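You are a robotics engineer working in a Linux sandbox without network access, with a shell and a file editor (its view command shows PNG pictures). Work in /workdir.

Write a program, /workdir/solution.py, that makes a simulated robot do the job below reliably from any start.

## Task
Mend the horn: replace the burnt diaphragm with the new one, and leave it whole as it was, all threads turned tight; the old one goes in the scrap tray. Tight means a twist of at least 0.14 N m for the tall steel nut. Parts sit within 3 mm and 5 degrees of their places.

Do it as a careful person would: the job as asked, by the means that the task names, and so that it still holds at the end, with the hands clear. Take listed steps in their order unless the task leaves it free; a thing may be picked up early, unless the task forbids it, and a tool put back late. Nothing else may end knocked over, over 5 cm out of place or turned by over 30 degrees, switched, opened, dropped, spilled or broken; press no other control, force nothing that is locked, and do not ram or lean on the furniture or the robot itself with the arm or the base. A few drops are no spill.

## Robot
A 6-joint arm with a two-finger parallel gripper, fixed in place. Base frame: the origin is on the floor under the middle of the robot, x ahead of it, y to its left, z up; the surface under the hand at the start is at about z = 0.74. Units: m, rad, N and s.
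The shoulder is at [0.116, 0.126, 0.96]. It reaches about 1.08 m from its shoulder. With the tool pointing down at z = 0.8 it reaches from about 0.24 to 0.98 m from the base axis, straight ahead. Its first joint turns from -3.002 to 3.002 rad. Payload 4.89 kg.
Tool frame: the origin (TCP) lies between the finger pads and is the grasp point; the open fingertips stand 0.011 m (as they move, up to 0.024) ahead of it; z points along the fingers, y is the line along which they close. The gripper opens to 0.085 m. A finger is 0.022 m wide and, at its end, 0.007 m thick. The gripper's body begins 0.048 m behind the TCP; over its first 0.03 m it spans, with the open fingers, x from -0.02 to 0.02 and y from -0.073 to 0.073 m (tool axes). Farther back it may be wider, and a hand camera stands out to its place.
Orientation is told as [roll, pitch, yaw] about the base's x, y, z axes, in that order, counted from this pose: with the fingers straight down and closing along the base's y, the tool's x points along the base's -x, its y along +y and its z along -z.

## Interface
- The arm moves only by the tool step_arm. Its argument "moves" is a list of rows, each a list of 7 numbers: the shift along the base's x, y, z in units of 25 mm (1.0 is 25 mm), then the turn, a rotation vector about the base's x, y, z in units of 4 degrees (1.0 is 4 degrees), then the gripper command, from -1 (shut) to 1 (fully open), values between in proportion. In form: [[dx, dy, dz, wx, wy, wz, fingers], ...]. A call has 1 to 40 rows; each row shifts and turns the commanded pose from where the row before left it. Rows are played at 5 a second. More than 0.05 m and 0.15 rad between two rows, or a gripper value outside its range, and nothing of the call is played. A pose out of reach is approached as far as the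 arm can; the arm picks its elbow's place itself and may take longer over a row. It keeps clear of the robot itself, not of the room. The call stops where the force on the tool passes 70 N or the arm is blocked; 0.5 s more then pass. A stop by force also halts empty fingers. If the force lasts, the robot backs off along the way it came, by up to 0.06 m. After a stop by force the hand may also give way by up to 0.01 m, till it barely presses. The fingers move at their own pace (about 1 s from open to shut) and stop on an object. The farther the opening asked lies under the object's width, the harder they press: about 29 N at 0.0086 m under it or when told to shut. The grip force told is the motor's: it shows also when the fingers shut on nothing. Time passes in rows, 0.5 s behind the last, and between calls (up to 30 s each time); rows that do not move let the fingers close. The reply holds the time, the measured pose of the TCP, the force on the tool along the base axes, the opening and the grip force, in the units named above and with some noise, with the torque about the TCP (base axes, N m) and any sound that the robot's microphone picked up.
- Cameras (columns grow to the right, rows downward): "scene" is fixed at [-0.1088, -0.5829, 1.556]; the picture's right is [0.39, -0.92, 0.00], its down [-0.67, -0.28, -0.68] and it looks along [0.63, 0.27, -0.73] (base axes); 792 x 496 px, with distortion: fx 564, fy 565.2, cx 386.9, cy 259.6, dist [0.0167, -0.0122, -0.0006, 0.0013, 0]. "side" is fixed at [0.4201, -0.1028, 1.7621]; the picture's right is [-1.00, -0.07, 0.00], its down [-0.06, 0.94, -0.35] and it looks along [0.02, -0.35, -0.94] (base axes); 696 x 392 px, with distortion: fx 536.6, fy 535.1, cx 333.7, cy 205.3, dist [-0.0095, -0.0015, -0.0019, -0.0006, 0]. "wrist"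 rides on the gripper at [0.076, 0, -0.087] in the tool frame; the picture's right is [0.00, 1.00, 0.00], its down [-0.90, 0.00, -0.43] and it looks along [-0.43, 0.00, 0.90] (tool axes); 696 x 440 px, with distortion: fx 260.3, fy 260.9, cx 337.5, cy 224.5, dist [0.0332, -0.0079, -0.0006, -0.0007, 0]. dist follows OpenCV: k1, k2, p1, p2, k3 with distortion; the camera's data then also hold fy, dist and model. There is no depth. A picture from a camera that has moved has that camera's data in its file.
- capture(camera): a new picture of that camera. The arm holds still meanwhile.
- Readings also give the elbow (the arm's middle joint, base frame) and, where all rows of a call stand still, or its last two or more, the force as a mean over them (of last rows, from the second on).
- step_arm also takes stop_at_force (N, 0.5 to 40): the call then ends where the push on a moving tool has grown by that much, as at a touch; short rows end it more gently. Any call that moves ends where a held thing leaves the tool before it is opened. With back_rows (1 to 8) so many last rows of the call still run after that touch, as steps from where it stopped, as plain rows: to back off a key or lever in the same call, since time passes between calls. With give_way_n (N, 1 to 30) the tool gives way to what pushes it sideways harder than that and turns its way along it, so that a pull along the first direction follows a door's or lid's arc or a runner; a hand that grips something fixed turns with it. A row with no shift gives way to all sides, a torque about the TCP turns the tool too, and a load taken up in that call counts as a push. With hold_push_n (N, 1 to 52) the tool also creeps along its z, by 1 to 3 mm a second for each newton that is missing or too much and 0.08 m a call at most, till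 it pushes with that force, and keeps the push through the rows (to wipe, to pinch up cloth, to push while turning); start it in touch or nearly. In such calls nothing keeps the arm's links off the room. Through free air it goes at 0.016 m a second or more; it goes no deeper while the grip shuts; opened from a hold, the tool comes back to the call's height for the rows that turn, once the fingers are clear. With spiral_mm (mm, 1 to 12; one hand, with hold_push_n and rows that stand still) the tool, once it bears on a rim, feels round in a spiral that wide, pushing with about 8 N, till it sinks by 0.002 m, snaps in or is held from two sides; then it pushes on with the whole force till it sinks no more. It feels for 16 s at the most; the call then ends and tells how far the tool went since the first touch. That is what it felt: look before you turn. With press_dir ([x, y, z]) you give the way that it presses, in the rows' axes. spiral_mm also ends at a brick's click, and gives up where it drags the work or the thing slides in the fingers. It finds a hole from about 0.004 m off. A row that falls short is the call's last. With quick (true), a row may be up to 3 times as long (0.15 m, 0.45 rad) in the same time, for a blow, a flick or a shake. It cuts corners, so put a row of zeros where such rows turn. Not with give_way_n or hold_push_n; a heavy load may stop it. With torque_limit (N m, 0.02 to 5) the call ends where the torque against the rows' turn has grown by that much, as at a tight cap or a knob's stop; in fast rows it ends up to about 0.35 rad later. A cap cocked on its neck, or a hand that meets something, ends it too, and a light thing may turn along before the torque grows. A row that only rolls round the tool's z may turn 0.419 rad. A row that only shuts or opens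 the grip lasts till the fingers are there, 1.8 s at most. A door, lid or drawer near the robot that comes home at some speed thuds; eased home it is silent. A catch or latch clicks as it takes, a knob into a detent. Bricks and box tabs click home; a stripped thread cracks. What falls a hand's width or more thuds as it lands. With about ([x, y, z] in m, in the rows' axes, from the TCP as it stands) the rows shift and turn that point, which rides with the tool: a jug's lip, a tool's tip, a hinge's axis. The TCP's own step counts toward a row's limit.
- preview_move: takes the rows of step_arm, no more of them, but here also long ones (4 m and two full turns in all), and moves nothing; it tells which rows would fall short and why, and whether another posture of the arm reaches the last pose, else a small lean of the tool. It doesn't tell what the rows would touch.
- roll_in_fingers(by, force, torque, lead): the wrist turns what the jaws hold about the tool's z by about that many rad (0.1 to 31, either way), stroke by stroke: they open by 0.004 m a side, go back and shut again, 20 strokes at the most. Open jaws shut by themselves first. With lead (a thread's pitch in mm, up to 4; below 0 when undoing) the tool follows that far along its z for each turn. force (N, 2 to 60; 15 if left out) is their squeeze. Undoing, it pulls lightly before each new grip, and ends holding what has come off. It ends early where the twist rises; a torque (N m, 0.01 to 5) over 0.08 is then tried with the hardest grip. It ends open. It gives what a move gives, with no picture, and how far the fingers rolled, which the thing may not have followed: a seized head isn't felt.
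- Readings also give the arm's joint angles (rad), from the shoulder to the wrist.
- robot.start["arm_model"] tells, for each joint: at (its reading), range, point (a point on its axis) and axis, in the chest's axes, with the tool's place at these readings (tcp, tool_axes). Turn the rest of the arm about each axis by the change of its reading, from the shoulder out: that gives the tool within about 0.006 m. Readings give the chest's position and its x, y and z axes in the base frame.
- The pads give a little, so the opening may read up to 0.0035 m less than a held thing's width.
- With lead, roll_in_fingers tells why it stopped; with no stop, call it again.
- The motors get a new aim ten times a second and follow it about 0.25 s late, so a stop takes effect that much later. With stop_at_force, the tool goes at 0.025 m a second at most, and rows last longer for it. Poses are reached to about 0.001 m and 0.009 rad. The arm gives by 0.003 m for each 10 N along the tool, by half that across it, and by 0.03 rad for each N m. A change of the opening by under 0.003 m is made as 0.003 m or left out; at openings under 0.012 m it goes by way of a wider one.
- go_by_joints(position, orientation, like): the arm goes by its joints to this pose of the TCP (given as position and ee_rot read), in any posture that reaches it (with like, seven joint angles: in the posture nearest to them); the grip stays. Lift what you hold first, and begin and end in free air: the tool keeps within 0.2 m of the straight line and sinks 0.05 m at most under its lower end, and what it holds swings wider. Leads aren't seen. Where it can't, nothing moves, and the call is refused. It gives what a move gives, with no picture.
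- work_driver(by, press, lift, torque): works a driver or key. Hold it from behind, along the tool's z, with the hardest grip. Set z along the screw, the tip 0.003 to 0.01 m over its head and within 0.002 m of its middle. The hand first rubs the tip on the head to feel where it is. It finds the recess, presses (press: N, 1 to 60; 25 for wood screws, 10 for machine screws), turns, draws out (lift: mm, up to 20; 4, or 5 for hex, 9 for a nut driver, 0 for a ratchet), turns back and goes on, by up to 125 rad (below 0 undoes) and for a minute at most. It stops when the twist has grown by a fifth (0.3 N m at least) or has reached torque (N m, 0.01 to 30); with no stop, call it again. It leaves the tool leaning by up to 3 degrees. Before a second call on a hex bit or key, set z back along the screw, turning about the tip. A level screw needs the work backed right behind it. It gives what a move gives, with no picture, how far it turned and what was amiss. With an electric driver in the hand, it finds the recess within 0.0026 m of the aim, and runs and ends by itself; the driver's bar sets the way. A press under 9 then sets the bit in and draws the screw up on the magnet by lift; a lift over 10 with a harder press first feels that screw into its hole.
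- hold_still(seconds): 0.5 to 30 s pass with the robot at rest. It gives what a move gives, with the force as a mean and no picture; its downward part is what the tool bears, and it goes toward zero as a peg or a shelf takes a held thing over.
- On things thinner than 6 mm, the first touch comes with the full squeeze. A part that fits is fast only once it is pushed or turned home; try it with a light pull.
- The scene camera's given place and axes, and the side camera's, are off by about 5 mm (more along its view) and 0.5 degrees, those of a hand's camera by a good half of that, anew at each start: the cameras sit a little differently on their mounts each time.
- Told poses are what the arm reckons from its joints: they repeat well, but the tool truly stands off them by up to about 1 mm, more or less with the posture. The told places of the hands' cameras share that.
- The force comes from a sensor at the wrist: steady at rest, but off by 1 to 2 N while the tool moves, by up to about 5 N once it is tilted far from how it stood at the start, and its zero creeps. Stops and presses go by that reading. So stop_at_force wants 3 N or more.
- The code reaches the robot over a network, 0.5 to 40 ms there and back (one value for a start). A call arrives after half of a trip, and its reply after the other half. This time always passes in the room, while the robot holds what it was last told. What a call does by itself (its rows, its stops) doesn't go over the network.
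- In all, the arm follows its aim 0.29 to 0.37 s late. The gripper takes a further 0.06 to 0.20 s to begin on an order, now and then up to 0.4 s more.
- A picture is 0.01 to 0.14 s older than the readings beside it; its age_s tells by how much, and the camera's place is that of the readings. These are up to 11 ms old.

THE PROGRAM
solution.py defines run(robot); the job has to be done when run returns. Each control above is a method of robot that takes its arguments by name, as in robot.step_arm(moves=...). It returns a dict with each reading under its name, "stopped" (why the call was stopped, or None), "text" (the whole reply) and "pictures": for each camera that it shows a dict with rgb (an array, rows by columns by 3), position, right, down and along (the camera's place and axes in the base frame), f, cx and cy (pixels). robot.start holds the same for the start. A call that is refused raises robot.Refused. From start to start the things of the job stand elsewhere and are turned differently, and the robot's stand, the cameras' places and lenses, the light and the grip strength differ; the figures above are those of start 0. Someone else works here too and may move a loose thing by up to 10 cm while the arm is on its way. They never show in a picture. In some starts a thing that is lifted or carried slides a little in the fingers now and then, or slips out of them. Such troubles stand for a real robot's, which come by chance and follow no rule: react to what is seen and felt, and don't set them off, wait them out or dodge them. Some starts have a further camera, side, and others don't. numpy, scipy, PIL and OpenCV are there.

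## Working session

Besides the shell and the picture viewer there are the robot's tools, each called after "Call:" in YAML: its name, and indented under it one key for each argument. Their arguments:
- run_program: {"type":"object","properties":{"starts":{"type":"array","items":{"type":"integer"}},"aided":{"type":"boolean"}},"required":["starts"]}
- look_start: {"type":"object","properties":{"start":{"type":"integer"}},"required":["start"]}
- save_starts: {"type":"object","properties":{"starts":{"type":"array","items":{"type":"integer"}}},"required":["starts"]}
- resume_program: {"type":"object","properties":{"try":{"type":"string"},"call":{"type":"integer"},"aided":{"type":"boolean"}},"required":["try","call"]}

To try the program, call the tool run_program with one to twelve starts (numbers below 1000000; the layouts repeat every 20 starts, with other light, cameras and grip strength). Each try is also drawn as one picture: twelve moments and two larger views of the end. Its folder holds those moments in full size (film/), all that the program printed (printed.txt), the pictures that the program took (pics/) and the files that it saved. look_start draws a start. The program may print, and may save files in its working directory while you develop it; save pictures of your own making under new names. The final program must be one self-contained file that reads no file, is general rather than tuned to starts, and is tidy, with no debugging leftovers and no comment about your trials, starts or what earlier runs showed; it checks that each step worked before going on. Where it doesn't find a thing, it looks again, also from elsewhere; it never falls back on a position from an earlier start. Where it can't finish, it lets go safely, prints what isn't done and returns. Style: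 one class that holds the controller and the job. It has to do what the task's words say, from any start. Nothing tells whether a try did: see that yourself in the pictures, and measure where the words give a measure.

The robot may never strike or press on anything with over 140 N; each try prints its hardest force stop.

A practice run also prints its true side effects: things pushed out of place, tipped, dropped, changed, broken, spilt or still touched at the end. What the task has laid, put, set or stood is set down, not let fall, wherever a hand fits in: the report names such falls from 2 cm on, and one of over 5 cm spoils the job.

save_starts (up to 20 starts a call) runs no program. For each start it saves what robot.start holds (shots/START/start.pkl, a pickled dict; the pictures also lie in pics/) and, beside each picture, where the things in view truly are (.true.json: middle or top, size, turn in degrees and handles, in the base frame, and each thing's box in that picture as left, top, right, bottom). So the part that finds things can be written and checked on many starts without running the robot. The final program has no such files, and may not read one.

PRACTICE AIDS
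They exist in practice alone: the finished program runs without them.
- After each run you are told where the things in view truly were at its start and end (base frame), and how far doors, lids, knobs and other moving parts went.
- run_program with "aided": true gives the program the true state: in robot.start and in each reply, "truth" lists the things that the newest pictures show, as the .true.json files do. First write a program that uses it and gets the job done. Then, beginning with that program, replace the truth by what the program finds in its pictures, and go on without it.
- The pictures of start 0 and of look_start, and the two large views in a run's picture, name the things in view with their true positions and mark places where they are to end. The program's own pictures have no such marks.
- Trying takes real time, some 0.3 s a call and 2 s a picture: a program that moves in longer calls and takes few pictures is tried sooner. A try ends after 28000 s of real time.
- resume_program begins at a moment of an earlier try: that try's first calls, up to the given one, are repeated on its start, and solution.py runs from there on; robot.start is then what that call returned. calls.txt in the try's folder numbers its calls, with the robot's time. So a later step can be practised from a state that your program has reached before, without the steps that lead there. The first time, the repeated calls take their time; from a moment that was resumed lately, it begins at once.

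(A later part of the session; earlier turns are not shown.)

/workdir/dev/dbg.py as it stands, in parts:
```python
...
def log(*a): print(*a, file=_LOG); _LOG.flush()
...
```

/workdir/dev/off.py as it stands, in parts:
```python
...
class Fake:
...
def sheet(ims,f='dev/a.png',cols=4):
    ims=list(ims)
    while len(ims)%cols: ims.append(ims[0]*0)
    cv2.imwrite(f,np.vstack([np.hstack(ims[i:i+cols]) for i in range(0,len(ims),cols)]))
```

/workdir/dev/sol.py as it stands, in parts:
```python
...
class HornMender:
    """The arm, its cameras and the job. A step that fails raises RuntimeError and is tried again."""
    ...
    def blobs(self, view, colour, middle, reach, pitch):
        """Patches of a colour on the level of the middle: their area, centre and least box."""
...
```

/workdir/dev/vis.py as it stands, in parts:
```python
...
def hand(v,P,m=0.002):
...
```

```bash
cd /workdir && grep -n -B7 -A14 "TROUBLE.*left the" runs/017_start0/log.txt | grep -v "FIT.*BAD" | sed -E 's/newdia[^;]*;//; s/hornbod.*//; s/<(logged|take_off)//g' | cut -c1-250 | head -60; for s in 0 2 9 3 4 5; do echo == $s; grep INHAND runs/017_start$s/log.txt | sed -E 's/ +/ /g' | cut -c8-150 | awk '{print}' | python -c "
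import sys,re,numpy as np
for l in sys.stdin:
    v=[np.array(x.split(),float) for x in re.findall(r'\[([^\]]*)\]',l)]
    if len(v)==3 and (abs(v[1]-v[2]).max()>0.9 or abs(v[0]-v[2]).max()>1.6): print(l.rstrip())
"; done
```

```text
239-207 389.1 move<rise<take_up<unscrew 5 p [0.5569, -0.3104, 0.9222] r [0.003, 0.0, 2.053] q -2.84 F [0.2, 0.2, -0.8] Tz 0.0 w 0.0185 28.4
240-208 389.1 CAPTURE inspect<inspect<take_up<unscrew  bluecov [0.598, -0.3, 0.864] y-135.0 t0; tallnut [0.446, -0.219, 0.756] y167.0 t0; tallnut [0.487, -0.169, 0.756] y164.0 t0; tallnut [0.557, -0.311, 0.894] y-39.0 t0; 
241-   FIT steel nut inspect<inspect<take_up GOOD shape 0.73 col 1.00 seen 0.84 d [-0.97 -0.28  0.  ] [-0.  0. -0.] tilt 0.2 ERR [ 0.52 -0.17 -0.1 ] yaw 66.6 tilt 0
242-   FIT steel nut inspect<inspect<take_up GOOD shape 0.77 col 1.00 seen 0.84 d [-2.97 -0.14  5.24] [-0.   -3.47 -0.  ] tilt 0.2 ERR [-0.21  0.92 -1.83] yaw 66.6 tilt 0
243-   INHAND steel nut true [ -0.58   0.11 -28.2 ] yaw -67 tilt 0 before [  0.    0.  -28.3] after [  0.34  -0.14 -30.03] yaw 0.0 tilt 0.0
244-209 390.7 move<rise<travel<park 4 p [0.5567, -0.3104, 0.9549] r [0.003, 0.0, 2.053] q -2.84 F [0.3, 0.3, -0.4] Tz -0.02 w 0.0185 29.2
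245-210 396.1 move<travel<park 24 p [0.4299, -0.2983, 0.9548] r [-0.004, -0.002, -0.967] q 0.005 F [0.5, -0.2, 0.1] Tz -0.01 w 0.0 23.0 !! ['heard: thud', 'stopped in row 24: the held thing left the tool; the commanded pose is now the measured one']
246:TROUBLE RuntimeError('nut 3 has left the fingers')
247-211 398.1 fingers<search<approach<pick 1 p [0.43, -0.2982, 0.9548] r [-0.004, -0.002, -0.967] q 0.005 F [0.5, -0.2, -0.1] Tz -0.01 w 0.0851 0.0
248-212 400.0 move<rise<travel<two_views 6 p [0.4304, -0.2979, 1.0399] r [-0.004, -0.002, -0.967] q 0.005 F [0.6, -0.1, 0.2] Tz -0.01 w 0.0851 0.1
249-213 401.5 move<travel<two_views<search 4 p [0.4299, -0.3593, 1.04] r [0.0, 0.002, -0.965] q -0.068 F [0.2, 0.6, 0.1] Tz 0.0 w 0.0851 0.0
250-214 401.5 CAPTURE two_views<search<approach<pick  bluecov [0.598, -0.3, 0.864] y-135.0 t0; tallnut [0.446, -0.219, 0.756] y167.0 t0; tallnut [0.487, -0.169, 0.756] y164.0 t0; tallnut [0.428, -0.296, 0.756] y146.0 t0; greencar [0.412, -0.386, 0.75
251-215 403.0 move<travel<two_views<search 4 p [0.4874, -0.3196, 1.0399] r [0.0, 0.002, -0.967] q 0.07 F [0.3, -0.2, 0.1] Tz 0.01 w 0.0851 0.1
252-216 403.0 CAPTURE two_views<search<approach<pick  bluecov [0.598, -0.3, 0.864] y-135.0 t0; tallnut [0.446, -0.219, 0.756] y167.0 t0; tallnut [0.487, -0.169, 0.756] y164.0 t0; tallnut [0.428, -0.296, 0.756] y146.0 t0; 
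253-   FIT steel nut measure<spot_part<search GOOD shape 0.93 col 1.00 seen 0.72 d [-0.08  1.2  -0.48] [ 1.76 -0.    0.  ] tilt 1.8 ERR [ 0.88 -0.33 -0.09] yaw 47.6 tilt 0
254-   FIT steel nut measure<spot_part<search GOOD shape 0.94 col 1.00 seen 0.70 d [ 0.36 -1.39 -0.03] [0.38 0.81 0.  ] tilt 0.9 ERR [ 0.98 -0.89  0.36] yaw 68.6 tilt 0
255-   FIT steel nut measure<spot_part<search GOOD shape 0.82 col 1.00 seen 0.84 d [ 2.86  0.61 -0.2 ] [-1.24 -3.75  0.  ] tilt 3.9 ERR [ 0.68 -2.29  0.16] yaw 50.6 tilt 0
256-   FIT steel nut measure<spot_part<search GOOD shape 0.86 col 1.00 seen 0.76 d [ -1.27   2.71 -17.59] [-3.98 -3.23  0.  ] tilt 5.1 ERR [-1.02 -3.38  6.75] yaw 47.7 tilt 0
257-   FIT steel nut measure<spot_part<search GOOD shape 0.94 col 1.00 seen 0.70 d [  1.2    0.54 -22.68] [-0.98  2.45  0.  ] tilt 2.6 ERR [ 0.34 -0.65  1.7 ] yaw 68.6 tilt 0
258-   FIT steel nut measure<spot_part<search GOOD shape 0.51 col 1.00 seen 0.81 d [ 1.67  2.83 -3.43] [-0.48 -4.29  0.  ] tilt 4.3 ERR [-5.02 -9.93 20.92] yaw 50.6 tilt 0
259-217 407.2 move<travel<two_views<locate 6 p [0.4286, -0.357, 0.9549] r [0.0, 0.001, -0.965] q -0.068 F [0.7, -0.1, 1.0] Tz 0.01 w 0.0851 0.1
260-218 412.8 lower<travel<two_views<locate 13 p [0.4289, -0.3573, 0.83] r [0.0, 0.001, -0.965] q -0.068 F [-0.2, -0.1, 0.1] Tz 0.01 w 0.0851 0.1
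--
341-   FIT damping inspect<inspect<take_up GOOD shape 0.75 col 1.00 seen 0.77 d [0.18 0.4  0.  ] [0. 0. 0.] tilt 0.0 ERR [ 0.19 -0.84 -0.2 ] yaw -0.1 tilt 0
342-   INHAND damping true [ -0.6    0.87 -17.9 ] yaw -0 tilt 0 before [ -0.05   0.01 -18.1 ] after [  0.13   0.41 -18.1 ] yaw -0.2 tilt 0.2
343-281 516.0 move<rise<travel<park 5 p [0.598, -0.3, 0.9554] r [0.003, 0.002, -0.782] q 0.052 F [0.5, 0.4, 0.1] Tz -0.03 w 0.0473 2.9
344-282 518.5 move<travel<park 9 p [0.4257, -0.1737, 0.9548] r [0.003, 0.002, -0.782] q 0.0 F [0.6, 0.3, -0.1] Tz 0.0 w 0.0473 3.0
345-283 518.5 CAPTURE park  orangerin [0.426, -0.173, 0.937] y-135.0 t0; bluecov [0.567, -0.09, 0.759] y-114.0 t0; tallnut [0.446, -0.219, 0.756] y167.0 t0; tallnut [0.487, -0.169, 0.756] y164.0 t0; tallnut [0.407, -0.265, 0.756] y147.0 t0; burntdia 
346-284 520.0 move<travel<set_down<park 4 p [0.3967, -0.1462, 0.9548] r [0.003, 0.002, -0.782] q -0.002 F [0.6, 0.4, 0.0] Tz 0.0 w 0.0473 2.5
347-285 523.2 lower<travel<set_down<park 18 p [0.3968, -0.1457, 0.8872] r [0.003, 0.003, -0.782] q -0.002 F [0.2, 0.3, 0.6] Tz 0.02 w 0.046 0.0 !! ['heard: thud', 'stopped in row 8: the held thing left the tool; the commanded pose is now the measured
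348:TROUBLE RuntimeError('the damping ring has left the fingers')
349-286 524.7 fingers<search<approach<pick 1 p [0.3968, -0.1456, 0.8871] r [0.003, 0.003, -0.782] q -0.002 F [0.1, 0.4, 0.8] Tz 0.02 w 0.0847 0.2
350-287 527.2 move<rise<travel<two_views 9 p [0.3965, -0.1451, 1.0404] r [0.003, 0.003, -0.782] q 0.0 F [0.1, 0.2, 0.3] Tz -0.02 w 0.0851 0.0
351-288 528.6 move<travel<two_views<search 4 p [0.4081, -0.2056, 1.04] r [0.003, 0.003, -0.782] q -0.091 F [0.2, 0.5, 0.3] Tz -0.01 w 0.0847 0.1
352-289 528.6 CAPTURE two_views<search<approach<pick  orangerin [0.411, -0.137, 0.745] y-150.0 t0; bluecov [0.567, -0.09, 0.759] y-114.0 t0; tallnut [0.446, -0.219, 0.756] y167.0 t0; tallnut [0.487, -0.169, 0.756] y164.0 t0; tallnut [0.407, -0.265, 0
353-290 530.4 move<travel<two_views<search 5 p [0.4573, -0.1549, 1.0401] r [0.003, 0.003, -0.782] q 0.089 F [0.2, 0.3, 0.2] Tz 0.01 w 0.0847 0.1
354-291 530.4 CAPTURE two_views<search<approach<pick  orangerin [0.411, -0.137, 0.745] y-150.0 t0; bluecov [0.567, -0.09, 0.759] y-114.0 t0; tallnut [0.446, -0.219, 0.756] y167.0 t0; tallnut [0.487, -0.169, 0.756] y164.0 t0; tallnut [0.407, -0.265, 0
355-   FIT damping measure<spot_part<search GOOD shape 0.85 col 1.00 seen 0.74 d [ 0.65  1.83 -0.87] [ 3.15 -2.6   0.  ] tilt 4.1 ERR [ 0.75 -1.03 -0.98] yaw 14.9 tilt 0
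356-   FIT damping measure<spot_part<search GOOD shape 0.85 col 1.00 seen 0.74 d [  2.92   4.15 -24.48] [ 3.19 -2.43  0.  ] tilt 4.0 ERR [ 0.71 -1.02 -0.6 ] yaw 14.9 tilt 0
362-292 535.3 move<travel<two_views<locate 5 p [0.4255, -0.1972, 0.9554] r [0.001, -0.002, -0.738] q -0.087 F [0.6, 0.5, 0.4] Tz 0.02 w 0.0847 0.1
== 0
 steel nut true [ -0.38 0.24 -28.7 ] yaw -56 tilt 0 before [ -0.25 -0.35 -28.2 ] after [ 1.53 0.26 -29.17] yaw 0.0 tilt 0.4
 steel nut true [ 0.29 0.59 -28.4 ] yaw -67 tilt 0 before [ -0.12 -0.32 -28.3 ] after [ 1.69 0.32 -29.31] yaw -0.0 tilt 0.6
 steel nut true [ -0.58 0.11 -28.2 ] yaw -67 tilt 0 before [ 0. 0. -28.3] after [ 0.34 -0.14 -30.03] yaw 0.0 tilt 0.0
 diaphragm true [ -2.97 0.79 -16.61] yaw 4 tilt 2 before [ 0.06 0.64 -16. ] after [ -2.54 0.34 -16.59] yaw 4.4 tilt 1.3
== 2
 steel nut true [ 0.26 0.71 -29.2 ] yaw -145 tilt 0 before [ 0.18 -0.22 -28.7 ] after [ 1.9 0.22 -29.81] yaw -0.0 tilt 0.2
 steel nut true [ -0.47 -1.29 -28.41] yaw -111 tilt 0 before [ -0. 0. -28.1] after [ 0.21 -0.34 -29.71] yaw -0.0 tilt 0.5
 steel nut true [ -0.47 0.86 -28.2 ] yaw -112 tilt 0 before [ 0.21 -0.34 -29.71] after [ 1.17 0.05 -29.53] yaw -0.0 tilt 0.5
 steel nut true [ -0.24 0.68 -29.1 ] yaw -112 tilt 0 before [ -0.42 -0.33 -28.5 ] after [ 1.87 0.2 -30.06] yaw -0.0 tilt 0.5
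 diaphragm true [ -1.62 0.54 -16.6 ] yaw 1 tilt 2 before [ 0.42 0.18 -16.5 ] after [ -1. 0.18 -16.85] yaw 1.6 tilt 1.4
== 9
== 3
== 4
== 5
 damping true [ -0.81 -0.2 -20.8 ] yaw 0 tilt 1 before [ 0.05 -0.02 -18.1 ] after [ -0.73 0.05 -18.1 ] yaw -0.2 tilt 0.3
 damping true [ -1.12 0.09 -20.8 ] yaw -0 tilt 0 before [ -0.73 0.05 -18.1 ] after [ -0.8 -0.08 -18.1 ] yaw -0.2 tilt 0.3
```

```bash
cd /workdir && cat >> dev/off.py <<'EOF'
class _U(pickle.Unpickler):
    def find_class(s,mod,name):
        return getattr(sol,name) if name in ('HornMender',) else super().find_class(mod,name)
def load(run):
    fits,states,views=_U(open(f'runs/{run}/fits.pkl','rb')).load()
    m=HornMender(Fake(int(run.split('start')[1])))
    def view(n):
        d=views[n]; p=dict(d['picture'],rgb=cv2.imdecode(d['png'],1)); v=m.view(p,'wrist'); v.hand=d['hand']; v.width=d['width']; v.truth=d['truth']; v.n=n; return v
    def state(n):
        st=[s for k,s in states if k<=n][-1]
        for k in ('mount','bench','horn','wood','floor_plan','tray'): setattr(m,k,st[k])
        for a,b in zip(m.parts,st['parts']): a.pose,a.fitted,a.lost=b.pose,b.fitted,b.lost
    return m,fits,view,state,views
EOF
cat > dev/t4.py <<'EOF'
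from off import *
ims=[]
for run in ('017_start0','017_start4','017_start5'):
    m,fits,view,state,views=load(run)
    ns=[int(l.split()[0]) for l in open(f'runs/{run}/log.txt') if 'CAPTURE find_tray' in l][:4]
    for n in ns:
        state(n); v=view(n)
        print(run,n,[(round(p.area,4),p.sides*100,p.centre*100) for p in m.blobs(v,'red',np.r_[v.hand[:2,3],m.bench+.014],.5,.002) if p.area>0.002])
        im=v.rgb[...,::-1].copy(); im[v.colours['red']>0.5]=(0,0,255); ims.append(cv2.resize(im.astype(np.uint8),None,fx=.6,fy=.6))
sheet(ims)
EOF
python dev/t4.py
```

```text
017_start0 335 [(0.0049, array([ 9.53, 11.72]), array([ 80.93, -51.17,  75.39])), (0.0021, array([ 3.16, 12.5 ]), array([ 32.11, -48.62,  75.39]))]
017_start0 337 [(0.0115, array([12.52, 13.23]), array([ 52.41, -75.11,  75.39])), (0.0108, array([11.08, 13.39]), array([ 27.28, -46.31,  75.39]))]
017_start0 339 [(0.0065, array([9.62, 9.9 ]), array([ 54.09, -86.01,  75.39]))]
017_start0 341 [(0.0061, array([9.56, 9.84]), array([ 26.95, -97.78,  75.39]))]
017_start4 280 [(0.0031, array([8.29, 9.16]), array([86.81, 38.13, 75.43]))]
017_start4 282 [(0.0088, array([ 9.3 , 12.34]), array([111.18,  -2.38,  75.43])), (0.0109, array([11.93, 13.48]), array([90.59,  0.69, 75.43])), (0.0095, array([ 9.58, 13.43]), array([53.96, -0.31, 75.43]))]
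017_start4 284 [(0.0063, array([ 8.9, 10.3]), array([100.77,  -3.38,  75.43]))]
017_start4 286 [(0.0061, array([9.41, 9.46]), array([ 95.27, -32.97,  75.43]))]
017_start5 280 []
017_start5 282 [(0.0078, array([12.31, 12.56]), array([ 73.22, -63.09,  75.46])), (0.0043, array([ 3.9 , 13.49]), array([ 45.17, -39.36,  75.46]))]
017_start5 284 []
017_start5 286 [(0.0046, array([ 8.24, 11.65]), array([ 71.99, -29.78,  75.46])), (0.0147, array([11.03, 13.86]), array([ 42.41, -36.61,  75.46]))]
```

View /workdir/dev/a.png

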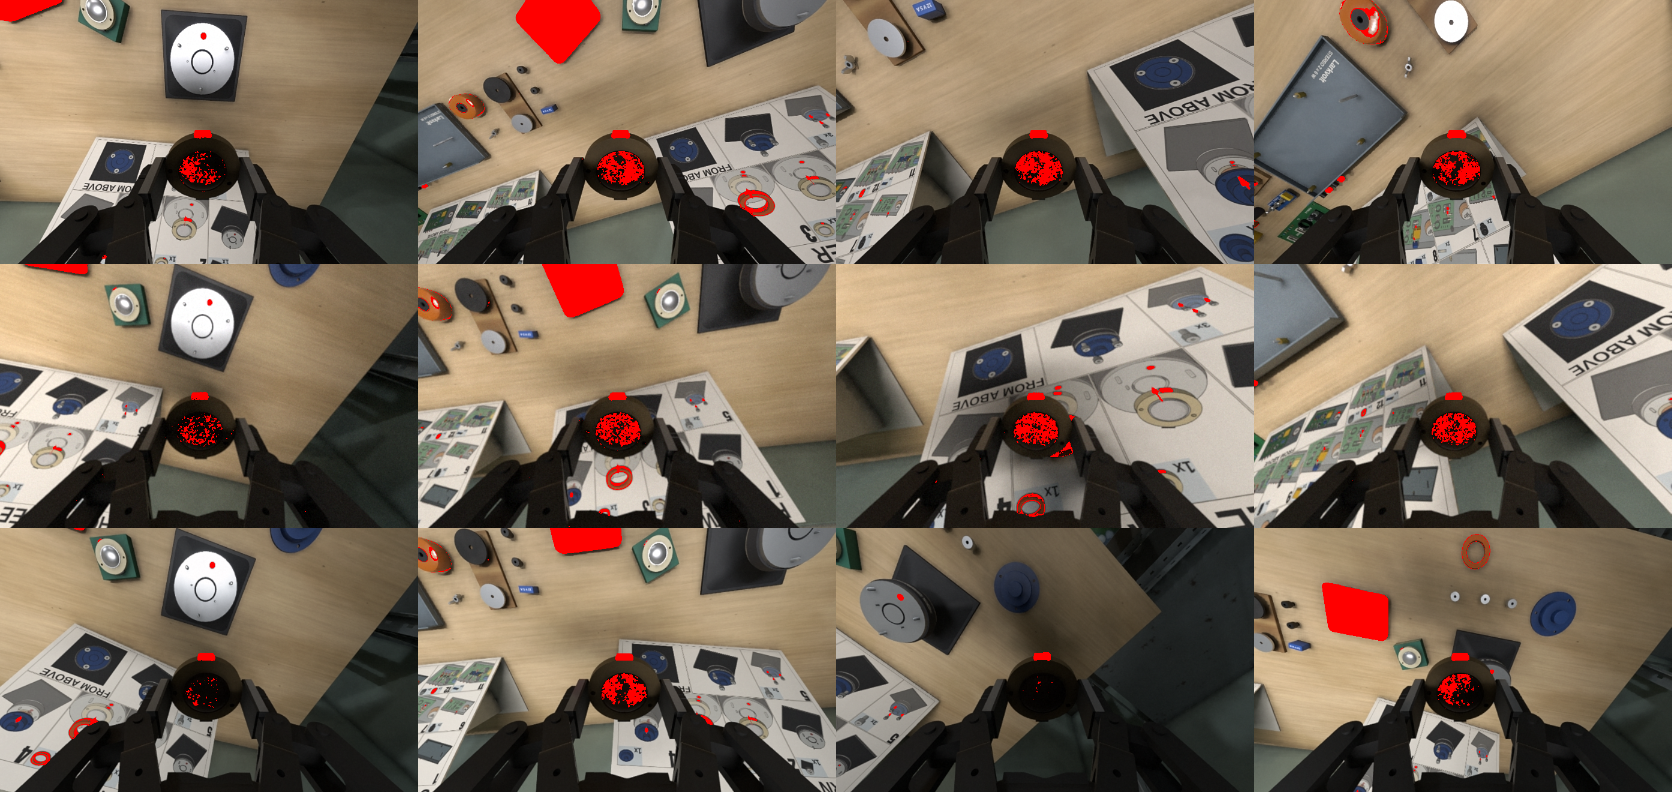

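```bash
cd /workdir && wc -l dev/sol.py && sed -n 1,420p dev/sol.py
```

```text
1084 dev/sol.py
"""Mends the horn: swaps its burnt diaphragm for the new one and closes it again.

Poses are 4 x 4 matrices in the base frame. The hand's frame has its origin at the
TCP, z pointing back along the fingers, y along their closing and the camera on its
-x side. A part's frame has its origin under its middle and z up. The horn's frame
lies on its top plate, with the red mark on the -x side. Units: m, rad, N.
"""
from functools import partial
from types import SimpleNamespace as Record

import cv2
import numpy as np
from numpy.linalg import inv, norm
from scipy.ndimage import gaussian_filter1d, maximum_filter
from scipy.spatial.transform import Rotation


def frame(x=0.0, y=0.0, z=0.0, yaw=0.0, lean=(0.0, 0.0)):
    pose = np.eye(4)
    pose[:3, :3] = Rotation.from_euler('xyz', [*lean, yaw]).as_matrix()
    pose[:3, 3] = x, y, z
    return pose


def nudged(pose, change, axes):
    """The pose shifted and turned about its origin by six numbers along the axes."""
    result = pose.copy()
    result[:3, :3] = Rotation.from_rotvec(axes @ change[3:]).as_matrix() @ pose[:3, :3]
    result[:3, 3] += axes @ change[:3]
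    return result


def apply(pose, points):
    return points @ pose[:3, :3].T + pose[:3, 3]


def wrap(angle):
    return (angle + np.pi) % (2 * np.pi) - np.pi


def heading(pose):
    return np.arctan2(pose[1, 0], pose[0, 0])


def tilt(pose):
    return np.arccos(np.clip(pose[2, 2], -1, 1))


def apart(a, b):
    """The level distance between two poses."""
    return norm(a[:2, 3] - b[:2, 3])


def circle(radius, z, x=0.0, y=0.0, dark=0):
    """Edge points: place, tangent, and 1 where the inside is darker (-1: brighter)."""
    count = int(np.clip(radius * 2000, 12, 80))
    c, s = np.cos(np.arange(count) * 2 * np.pi / count), np.sin(np.arange(count) * 2 * np.pi / count)
    one = np.ones(count)
    return np.c_[x + radius * c, y + radius * s, z * one, -s, c, 0 * one, dark * one]


def line(start, end, count, dark=0):
    way = np.subtract(end, start)
    return np.c_[np.linspace(start, end, count), np.tile([*way / norm(way), dark], (count, 1))]


def square(half, z):
    corners = [(half, -half, z), (half, half, z), (-half, half, z), (-half, -half, z)]
    return np.vstack([line(corners[k - 1], corners[k], 26, 1)[1:-1] for k in range(4)])


BENCH = 0.74
PLATE = 0.105                       # the horn's top plate over the bench
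CARTON = 0.024
TRAY_FLOOR = 0.004
CRUISE = 0.215                      # the TCP's height over the bench at which a held part clears the horn
STUDS = [(0.042 * np.cos(a), 0.042 * np.sin(a)) for a in np.radians([0, 120, 240])]
PINS = [(0.024 * np.cos(a), 0.024 * np.sin(a)) for a in np.radians([60, 270])]
PITCH = 0.0008
THREAD = 0.005                      # how far a nut runs down its stud
TIGHT = 0.22                        # N m, with a good margin over the 0.14 asked for
ROLL = 2.85                         # how far the last joint is used to either side

# A kind of thing. edges: see circle. solids: upright cylinders (x, y, radius, foot, top).
# paint: places of a known colour. grasp: the TCP's height over its origin. sole: how far
# it reaches under its origin. opening, squeeze, width: the fingers before and in the grip,
# and what they then read. turns: its symmetry (0: round). catch: the height over its seat
# at which it rests on the pins or studs when it misses them.
NUT = Record(
    edges=np.vstack([circle(0.0094, 0.033), circle(0.0025, 0.033, dark=1), circle(0.0065, 0)]),
    solids=[(0, 0, 0.0065, 0, 0.018), (0, 0, 0.01, 0.017, 0.033)],
    paint={'grey': circle(0.006, 0.033)}, radius=0.01, turns=0,
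    grasp=0.045, sole=0, opening=0.026, squeeze=0, widths=(0.016, 0.022), catch=0.003)
COVER = Record(
    edges=np.vstack([circle(0.0515, 0.0045), circle(0.015, 0.038), circle(0.033, 0.022)]
                    + [circle(0.003, 0.005, x, y) for x, y in STUDS]),
    solids=[(0, 0, 0.0515, 0, 0.0045), (0, 0, 0.033, 0, 0.022), (0, 0, 0.015, 0, 0.038)],
    paint={'blue': circle(0.025, 0.022)[::3]}, radius=0.052, turns=3,
    grasp=0.0485, sole=0, opening=0.046, squeeze=0, widths=(0.027, 0.033), catch=0.013)
RING = Record(
    edges=np.vstack([circle(0.028, 0.01), circle(0.028, 0), circle(0.019, 0.01)]),
    solids=[(0, 0, 0.028, 0, 0.01)],
    paint={'orange': circle(0.0235, 0.01)[::2]}, radius=0.028, turns=0,
    grasp=0.023, sole=0, opening=0.068, squeeze=0.046, widths=(0.044, 0.059), catch=0.007)
DIAPHRAGM = Record(
    edges=np.vstack([circle(0.028, 0.008), circle(0.028, 0), circle(0.018, 0.008)]
                    + [circle(0.0017, 0.008, x, y, dark=1) for x, y in PINS]
                    + [line((-0.03, y, 0.002), (-0.03, y, 0.007), 4) for y in (-0.0055, 0.0055)]),
    solids=[(0, 0, 0.028, 0, 0.008), (0, 0, 0.014, 0, 0.011), (0, 0, 0.008, 0, 0.014)],
    paint={}, mark=line((-0.029, -0.004, 0.007), (-0.029, 0.004, 0.007), 5), radius=0.03, turns=1,
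    grasp=0.0218, sole=0.003, opening=0.068, squeeze=0.052, widths=(0.053, 0.059), catch=0.0065)
HORN = Record(
    edges=np.vstack([square(0.0849, -0.0981), circle(0.052, 0), circle(0.0163, 0, dark=-1),
                     circle(0.018, 0, dark=1), circle(0.0045, 0, x=-0.036)]),
    solids=[(0, 0, 0.052, -0.035, 0)], paint={}, mark=circle(0.003, 0, x=-0.036))
HORN_BULK = [(0, 0, 0.054, -0.06, 0.013), (0, 0, 0.075, -0.09, -0.06), (0, 0, 0.105, -PLATE, -0.09)]

# How far a fit may go from its guess: along x, y, z, then about them.
LEVEL = np.array([0.005, 0.005, 0, 0, 0, 0.1])
FREE = np.array([0.005, 0.005, 0.005, 0.1, 0.1, 0.1])
STEADY = np.array([0.003, 0.0005, 0, 0, 0, 0.05])
SLID = np.array([0.003, 0.0005, 0.003, 0, 0.1, 0.05])
MOUNT = np.array([0.003, 0.003, 0.005, 0.006, 0.006, 0.006])


class HornMender:
    """The arm, its cameras and the job. A step that fails raises RuntimeError and is tried again."""

    def __init__(self, robot):
        self.robot = robot
        self.read(robot.start)
        self.aim = self.hand.copy()
        self.opening = 0.085
        model = robot.start['arm_model']
        self.axis = np.array(model['point'][0][:2])
        self.sidestep = (np.array(model['tcp'][:2]) - self.axis) @ model['axis'][1][:2]
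        self.wood = None            # the bench's colour
        self.mount = np.eye(4)      # correction to the hand camera's told pose
        self.bench = BENCH
        self.horn = None
        self.floor_plan = None
        self.tray = None
        self.held = None
        self.in_hand = None         # the held part's pose in the hand's frame
        self.nuts = [self.part(f'nut {n + 1}', NUT, frame(x, y, 0.005))
                     for n, (x, y) in enumerate(STUDS)]
        self.cover = self.part('the cover', COVER, frame())
        self.ring = self.part('the damping ring', RING, frame(z=0.008))
        self.burnt = self.part('the burnt diaphragm', DIAPHRAGM, frame())
        self.spare = self.part('the new diaphragm', DIAPHRAGM, frame(), fitted=False)
        self.parts = [*self.nuts, self.cover, self.ring, self.burnt, self.spare]

    @staticmethod
    def part(name, kind, seat, fitted=True):
        return Record(name=name, kind=kind, seat=seat, fitted=fitted, pose=None, lost=not fitted)

    # ---------------------------------------------------------------- the arm

    def read(self, reply):
        self.hand = frame(*reply['position'], reply['ee_rot'][2], reply['ee_rot'][:2])
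        self.joints = reply['joint angles']
        self.force = np.array(reply['force'])
        self.twist = reply['wrist_torque'][2]
        self.width = reply['grip_width']
        self.grip = reply['grip_force']

    def play(self, poses, **options):
        """Goes through the poses, a row each. Returns why the arm stopped, or None."""
        fingers = float(np.clip(self.opening / 0.0425 - 1, -1, 1))
        for first in range(0, len(poses), 40):
            rows, last = [], self.aim
            for pose in poses[first:first + 40]:
                # The arm rounds each row, so each takes up what the one before left over.
                shift = (pose[:3, 3] - last[:3, 3]).round(4)
                turn = Rotation.from_matrix(pose[:3, :3] @ last[:3, :3].T).as_rotvec().round(3)
                rows.append([*(shift / 0.025).tolist(), *(np.degrees(turn) / 4).tolist(), fingers])
                last = nudged(last, np.r_[shift, turn], np.eye(3))
            reply = self.robot.step_arm(moves=rows, **options)
            self.read(reply)
            self.aim = self.hand.copy() if reply['stopped'] else last
            if self.held:
                self.held.pose = self.hand @ self.in_hand
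                if not self.gripping(self.held):
                    self.lose()
            if reply['stopped']:
                return reply['stopped']
        return None

    def gripping(self, part):
        least, most = part.kind.widths
        return least < self.width < most and self.grip > 0.6

    def lose(self):
        part, self.held = self.held, None
        part.lost = True
        raise RuntimeError(f'{part.name} has left the fingers')

    def easy_yaw(self, pose):
        """The hand's yaw at that place with the last joint in the middle of its range."""
        x, y = pose[:2, 3] - self.axis
        return np.arctan2(y, x) - np.arcsin(np.clip(self.sidestep / np.hypot(x, y), -1, 1))

    def roll(self, pose):
        """The last joint's angle at that pose of the hand."""
        return wrap(self.easy_yaw(pose) - heading(pose))

    def path(self, goal, stride):
        """Poses on the straight way to the goal, turning the way that the last joint allows."""
        shift = goal[:3, 3] - self.aim[:3, 3]
        yaw = self.easy_yaw(goal) - self.roll(goal) - self.easy_yaw(self.aim) + self.roll(self.aim)
        lean = Rotation.from_matrix((frame(yaw=-yaw) @ goal)[:3, :3] @ self.aim[:3, :3].T).as_rotvec()
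        count = int(max(norm(shift) / stride, (abs(yaw) + norm(lean)) / 0.14)) + 1
        poses = []
        for share in np.arange(1, count + 1) / count:
            pose = nudged(self.aim, share * np.r_[shift, lean], np.eye(3))
            poses.append(nudged(pose, np.r_[np.zeros(5), share * yaw], np.eye(3)))
        return poses

    def move(self, goal, stride=0.035):
        """A move through free air, ending at rest."""
        poses = self.path(goal, stride)
        stopped = self.play(poses + poses[-1:] * 2)
        if stopped:
            raise RuntimeError(stopped)

    def rise(self, height, stride=0.01):
        self.move(frame(z=height) @ self.aim, stride)

    def travel(self, goal):
        """Moves to the goal, over the horn's top if it is not close by, and feels its way down."""
        height = max(self.aim[2, 3], goal[2, 3])
        if apart(goal, self.aim) > 0.02 or abs(wrap(heading(goal) - heading(self.aim))) > 0.3:
            height = max(self.bench + CRUISE, goal[2, 3])
        if self.aim[2, 3] < height - 0.002:
            self.rise(height - self.aim[2, 3], 0.025)
        self.move(frame(z=height - goal[2, 3]) @ goal)
        if height > goal[2, 3] and self.lower(height - goal[2, 3], 6, 0.01):
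            self.rise(height - self.aim[2, 3])
            raise RuntimeError('the hand met something on its way down')
        if norm((self.hand - goal)[:3, 3]) > 0.0012 or abs(self.hand - goal).max() > 0.015:
            self.aim = self.hand.copy()
            self.move(goal)

    def settle(self, goal, hang):
        """Corrects the aim till the point that hangs so far under the TCP is truly in place."""
        tip = np.array([0, 0, -hang])
        self.move(goal)
        for _ in range(3):
            x, y, _ = apply(goal, tip) - apply(self.hand, tip)
            if np.hypot(x, y) < 0.00035:
                return
            self.move(frame(0.6 * x, 0.6 * y) @ self.aim)

    def lower(self, depth, force=3.0, stride=0.0015):
        """Goes down by the depth at most. Tells whether it met something."""
        aim = self.aim
        if not self.play(self.path(frame(z=-depth) @ aim, stride), stop_at_force=force):
            return False
        self.aim = frame(z=self.hand[2, 3] - aim[2, 3]) @ aim
        return True

    def fingers(self, opening):
        self.opening = opening
        self.play([self.aim])

    def spin(self, angle, rate=0.41, climb=0.0, **options):
        """Rolls the hand about its own axis (above 0 undoes a nut). Returns the stop and the angle made."""
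        count = int(np.ceil(abs(angle) / rate))
        before = self.joints[-1]
        stopped = self.play([self.aim @ frame(z=share * climb, yaw=share * angle)
                             for share in np.arange(1, count + 1) / count], **options)
        return stopped, before - self.joints[-1]

    # ---------------------------------------------------------------- pictures

    def look(self, camera='wrist'):
        return self.view(self.robot.capture(camera=camera)['pictures'][camera], camera)

    def view(self, picture, camera):
        told = frame(*picture['position'])
        told[:3, :3] = Rotation.from_matrix(
            np.array([picture['right'], picture['down'], picture['along']]).T).as_matrix()
        rgb = picture['rgb'].astype(np.float32)
        logs = np.log(cv2.GaussianBlur(rgb, (0, 0), 0.8) + 6)
        red, blue = logs[..., 0] - logs[..., 1], logs[..., 2] - logs[..., 1]
        colours = {
            'blue': (blue > 0.17) & (blue - red > 0.3),
            'orange': (red > 0.38) & (blue < -0.45),
            'red': np.clip((red - 0.2) / 0.25, 0, 1) * (blue > -0.42),
            'green': (red < -0.25) & (blue < 0.1),
            'grey': (abs(red) < 0.16) & (abs(blue) < 0.2),
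        }
        return Record(rgb=rgb, logs=logs, red=red, blue=blue, colours=colours, told=told,
                      on_hand=camera == 'wrist', hand=self.hand, width=self.width,
                      focus=np.array([picture['f'], picture.get('fy', picture['f'])]),
                      middle=np.array([picture['cx'], picture['cy']]),
                      dist=picture.get('dist', [0] * 5))

    def camera(self, view):
        return view.told @ self.mount if view.on_hand else view.told

    def project(self, view, points):
        local = apply(inv(self.camera(view)), points)
        x, y = np.moveaxis(local[..., :2] / np.maximum(local[..., 2:], 1e-3), -1, 0)
        k1, k2, p1, p2, k3 = view.dist
        r2 = np.minimum(x * x + y * y, 3)
        radial = 1 + r2 * (k1 + r2 * (k2 + r2 * k3))
        bent = np.stack([x * radial + 2 * p1 * x * y + p2 * (r2 + 2 * x * x),
                         y * radial + p1 * (r2 + 2 * y * y) + 2 * p2 * x * y], -1)
        return bent * view.focus + view.middle

    @staticmethod
    def sample(image, pixels):
        """The image's values at the pixels; 0 outside it."""
        flat = np.clip(pixels, -9, 9999).astype(np.float32).reshape(-1, pixels.shape[-2], 2)
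        values = cv2.remap(image.astype(np.float32, copy=False), flat, None, cv2.INTER_LINEAR)
        return values.reshape(pixels.shape[:-1] + image.shape[2:])

    @staticmethod
    def grid(middle, reach, pitch):
        """Points on a level square around a point."""
        steps = np.arange(-round(reach / pitch), round(reach / pitch) + 1) * pitch
        x, y = np.meshgrid(steps, steps, indexing='ij')
        return np.stack([x, y, 0 * x], -1) + middle

    @staticmethod
    def behind(points, eye, solids, margin):
        """Which points the solids hide from the eye."""
        hidden = np.zeros(len(points), bool)
        ray = eye - points + 1e-12
        for x, y, radius, foot, top in solids:
            ends = (np.array([[foot - margin], [top + margin]]) - points[:, 2]) / ray[:, 2]
            near, far = np.maximum(ends.min(0), 0), np.minimum(ends.max(0), 1)
            out = points[:, :2] - (x, y)
            along = np.clip(-(out * ray[:, :2]).sum(1) / (ray[:, :2] ** 2).sum(1), near, far)
            hidden |= (far > near) & (norm(out + along[:, None] * ray[:, :2], axis=1) < radius + margin)
        return hidden

    def behind_hand(self, view, points):
        """Which points the gripper hides from its camera."""
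        local = apply(inv(view.hand), points)
        ray = apply(inv(view.hand), self.camera(view)[:3, 3]) - local + 1e-12
        tip = -np.interp(view.width, [0.02, 0.03, 0.056, 0.085], [0.024, 0.0234, 0.0196, 0.011])
        gap = view.width / 2
        boxes = [(0.022, -0.075, 0.075, 0.038, 0.1)]
        for x, near, far, foot, top in [(0.012, gap, gap + 0.008, tip - 0.001, 0.02),
                                        (0.016, gap + 0.003, gap + 0.022, tip + 0.015, 0.05),
                                        (0.022, gap - 0.002, 0.077, tip + 0.034, 0.06)]:
            boxes += [(x, near, far, foot, top), (x, -far, -near, foot, top)]
        hidden = np.zeros(len(points), bool)
        for x, left, right, foot, top in boxes:
            a, b = ((-x, left, foot) - local) / ray, ((x, right, top) - local) / ray
            hidden |= np.maximum(np.minimum(a, b).max(1), 0) < np.minimum(np.maximum(a, b).min(1), 1)
        return hidden

    def in_sight(self, view, points, others=()):
        """Which points are in the picture and hidden by neither the hand nor the other things."""
        pixels = self.project(view, points)
        seen = (pixels > 4).all(1) & (pixels < np.array(view.rgb.shape[1::-1]) - 5).all(1)
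        if view.on_hand:
            seen &= ~self.behind_hand(view, points)
        eye = self.camera(view)[:3, 3]
        for kind, pose in others:
            seen &= ~self.behind(apply(inv(pose), points), apply(inv(pose), eye), kind.solids, 0.0015)
        return seen

    def edges_in_sight(self, view, kind, pose, others=()):
        eye = apply(inv(pose), self.camera(view)[:3, 3])
        edges = kind.edges[~self.behind(kind.edges[:, :3], eye, kind.solids, -0.00015)]
        return edges[self.in_sight(view, apply(pose, edges[:, :3]), others)]

    def outline(self, view, points, tangents):
        """The pixels of edge points and the edges' normals there."""
        pixels = self.project(view, points)
        along = self.project(view, points + 1e-4 * tangents) - pixels
        along /= norm(along, axis=-1, keepdims=True) + 1e-9
        return pixels, along[..., ::-1] * (-1, 1)

    def edge_score(self, view, pixels, normals, dark):
        """0 to 1 for each point: how clearly the picture has an edge there that runs that way."""
        if not hasattr(view, 'slopes'):
            view.slopes = [cv2.Sobel(view.logs, -1, 1 - k, k) / 8 for k in (0, 1)]
        dx, dy = (self.sample(slope, pixels) for slope in view.slopes)
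        across = dx * normals[..., :1] + dy * normals[..., 1:]
        along = dx * normals[..., 1:] - dy * normals[..., :1]
        strength = np.maximum(norm(across, axis=-1) - 1.5 * norm(along, axis=-1), 0)
        strength *= dark * across.sum(-1) >= 0
        return strength / (strength + 0.03)

    def rate(self, view, paint, poses, edges):
        """For each pose, how well the edges and the colours agree with the picture."""
        def place(points):
            return np.einsum('kij,nj->kni', poses[:, :3, :3], points[:, :3])
        origins = poses[:, None, :3, 3]
        pixels, normals = self.outline(view, place(edges) + origins, place(edges[:, 3:6]))
        shape = self.edge_score(view, pixels, normals, edges[:, 6]).mean(1)
        colour = np.ones(len(poses))
        for name, points in paint.items():
            colour *= self.sample(view.colours[name], self.project(view, place(points) + origins)).mean(1)
        return shape, colour

    def best_of(self, view, kind, poses):
        poses = np.array(poses)
        edges = self.edges_in_sight(view, kind, poses[len(poses) // 2])
        if len(edges) < 10:
            return poses[len(poses) // 2]
        paint = {**kind.paint, 'red': kind.mark} if hasattr(kind, 'mark') else kind.paint
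        shape, colour = self.rate(view, paint, poses, edges)
        return poses[np.argmax(shape * (0.5 + colour))]

    def nearest_edges(self, view, pixels, normals, dark, reach):
        """The picture's edges within reach along the normals, and their strengths."""
        steps = np.arange(-reach - 2, reach + 2.1, 0.5)
        lines = pixels[:, None] + steps[:, None] * normals[:, None]
        aside = (normals[:, ::-1] * (0.8, -0.8))[:, None]
        profile = np.mean([self.sample(view.rgb, lines + k * aside) for k in (-1, 0, 1)], 0)
        slope = 2 * gaussian_filter1d(profile, 1.3, axis=1, order=1)
        size = norm(slope, axis=2) * (dark[:, None] * slope.sum(2) >= 0)
        left, middle, right = size[:, :-2], size[:, 1:-1], size[:, 2:]
        peaks = middle * ((middle >= left) & (middle > right) & (abs(steps[1:-1]) <= reach))
```

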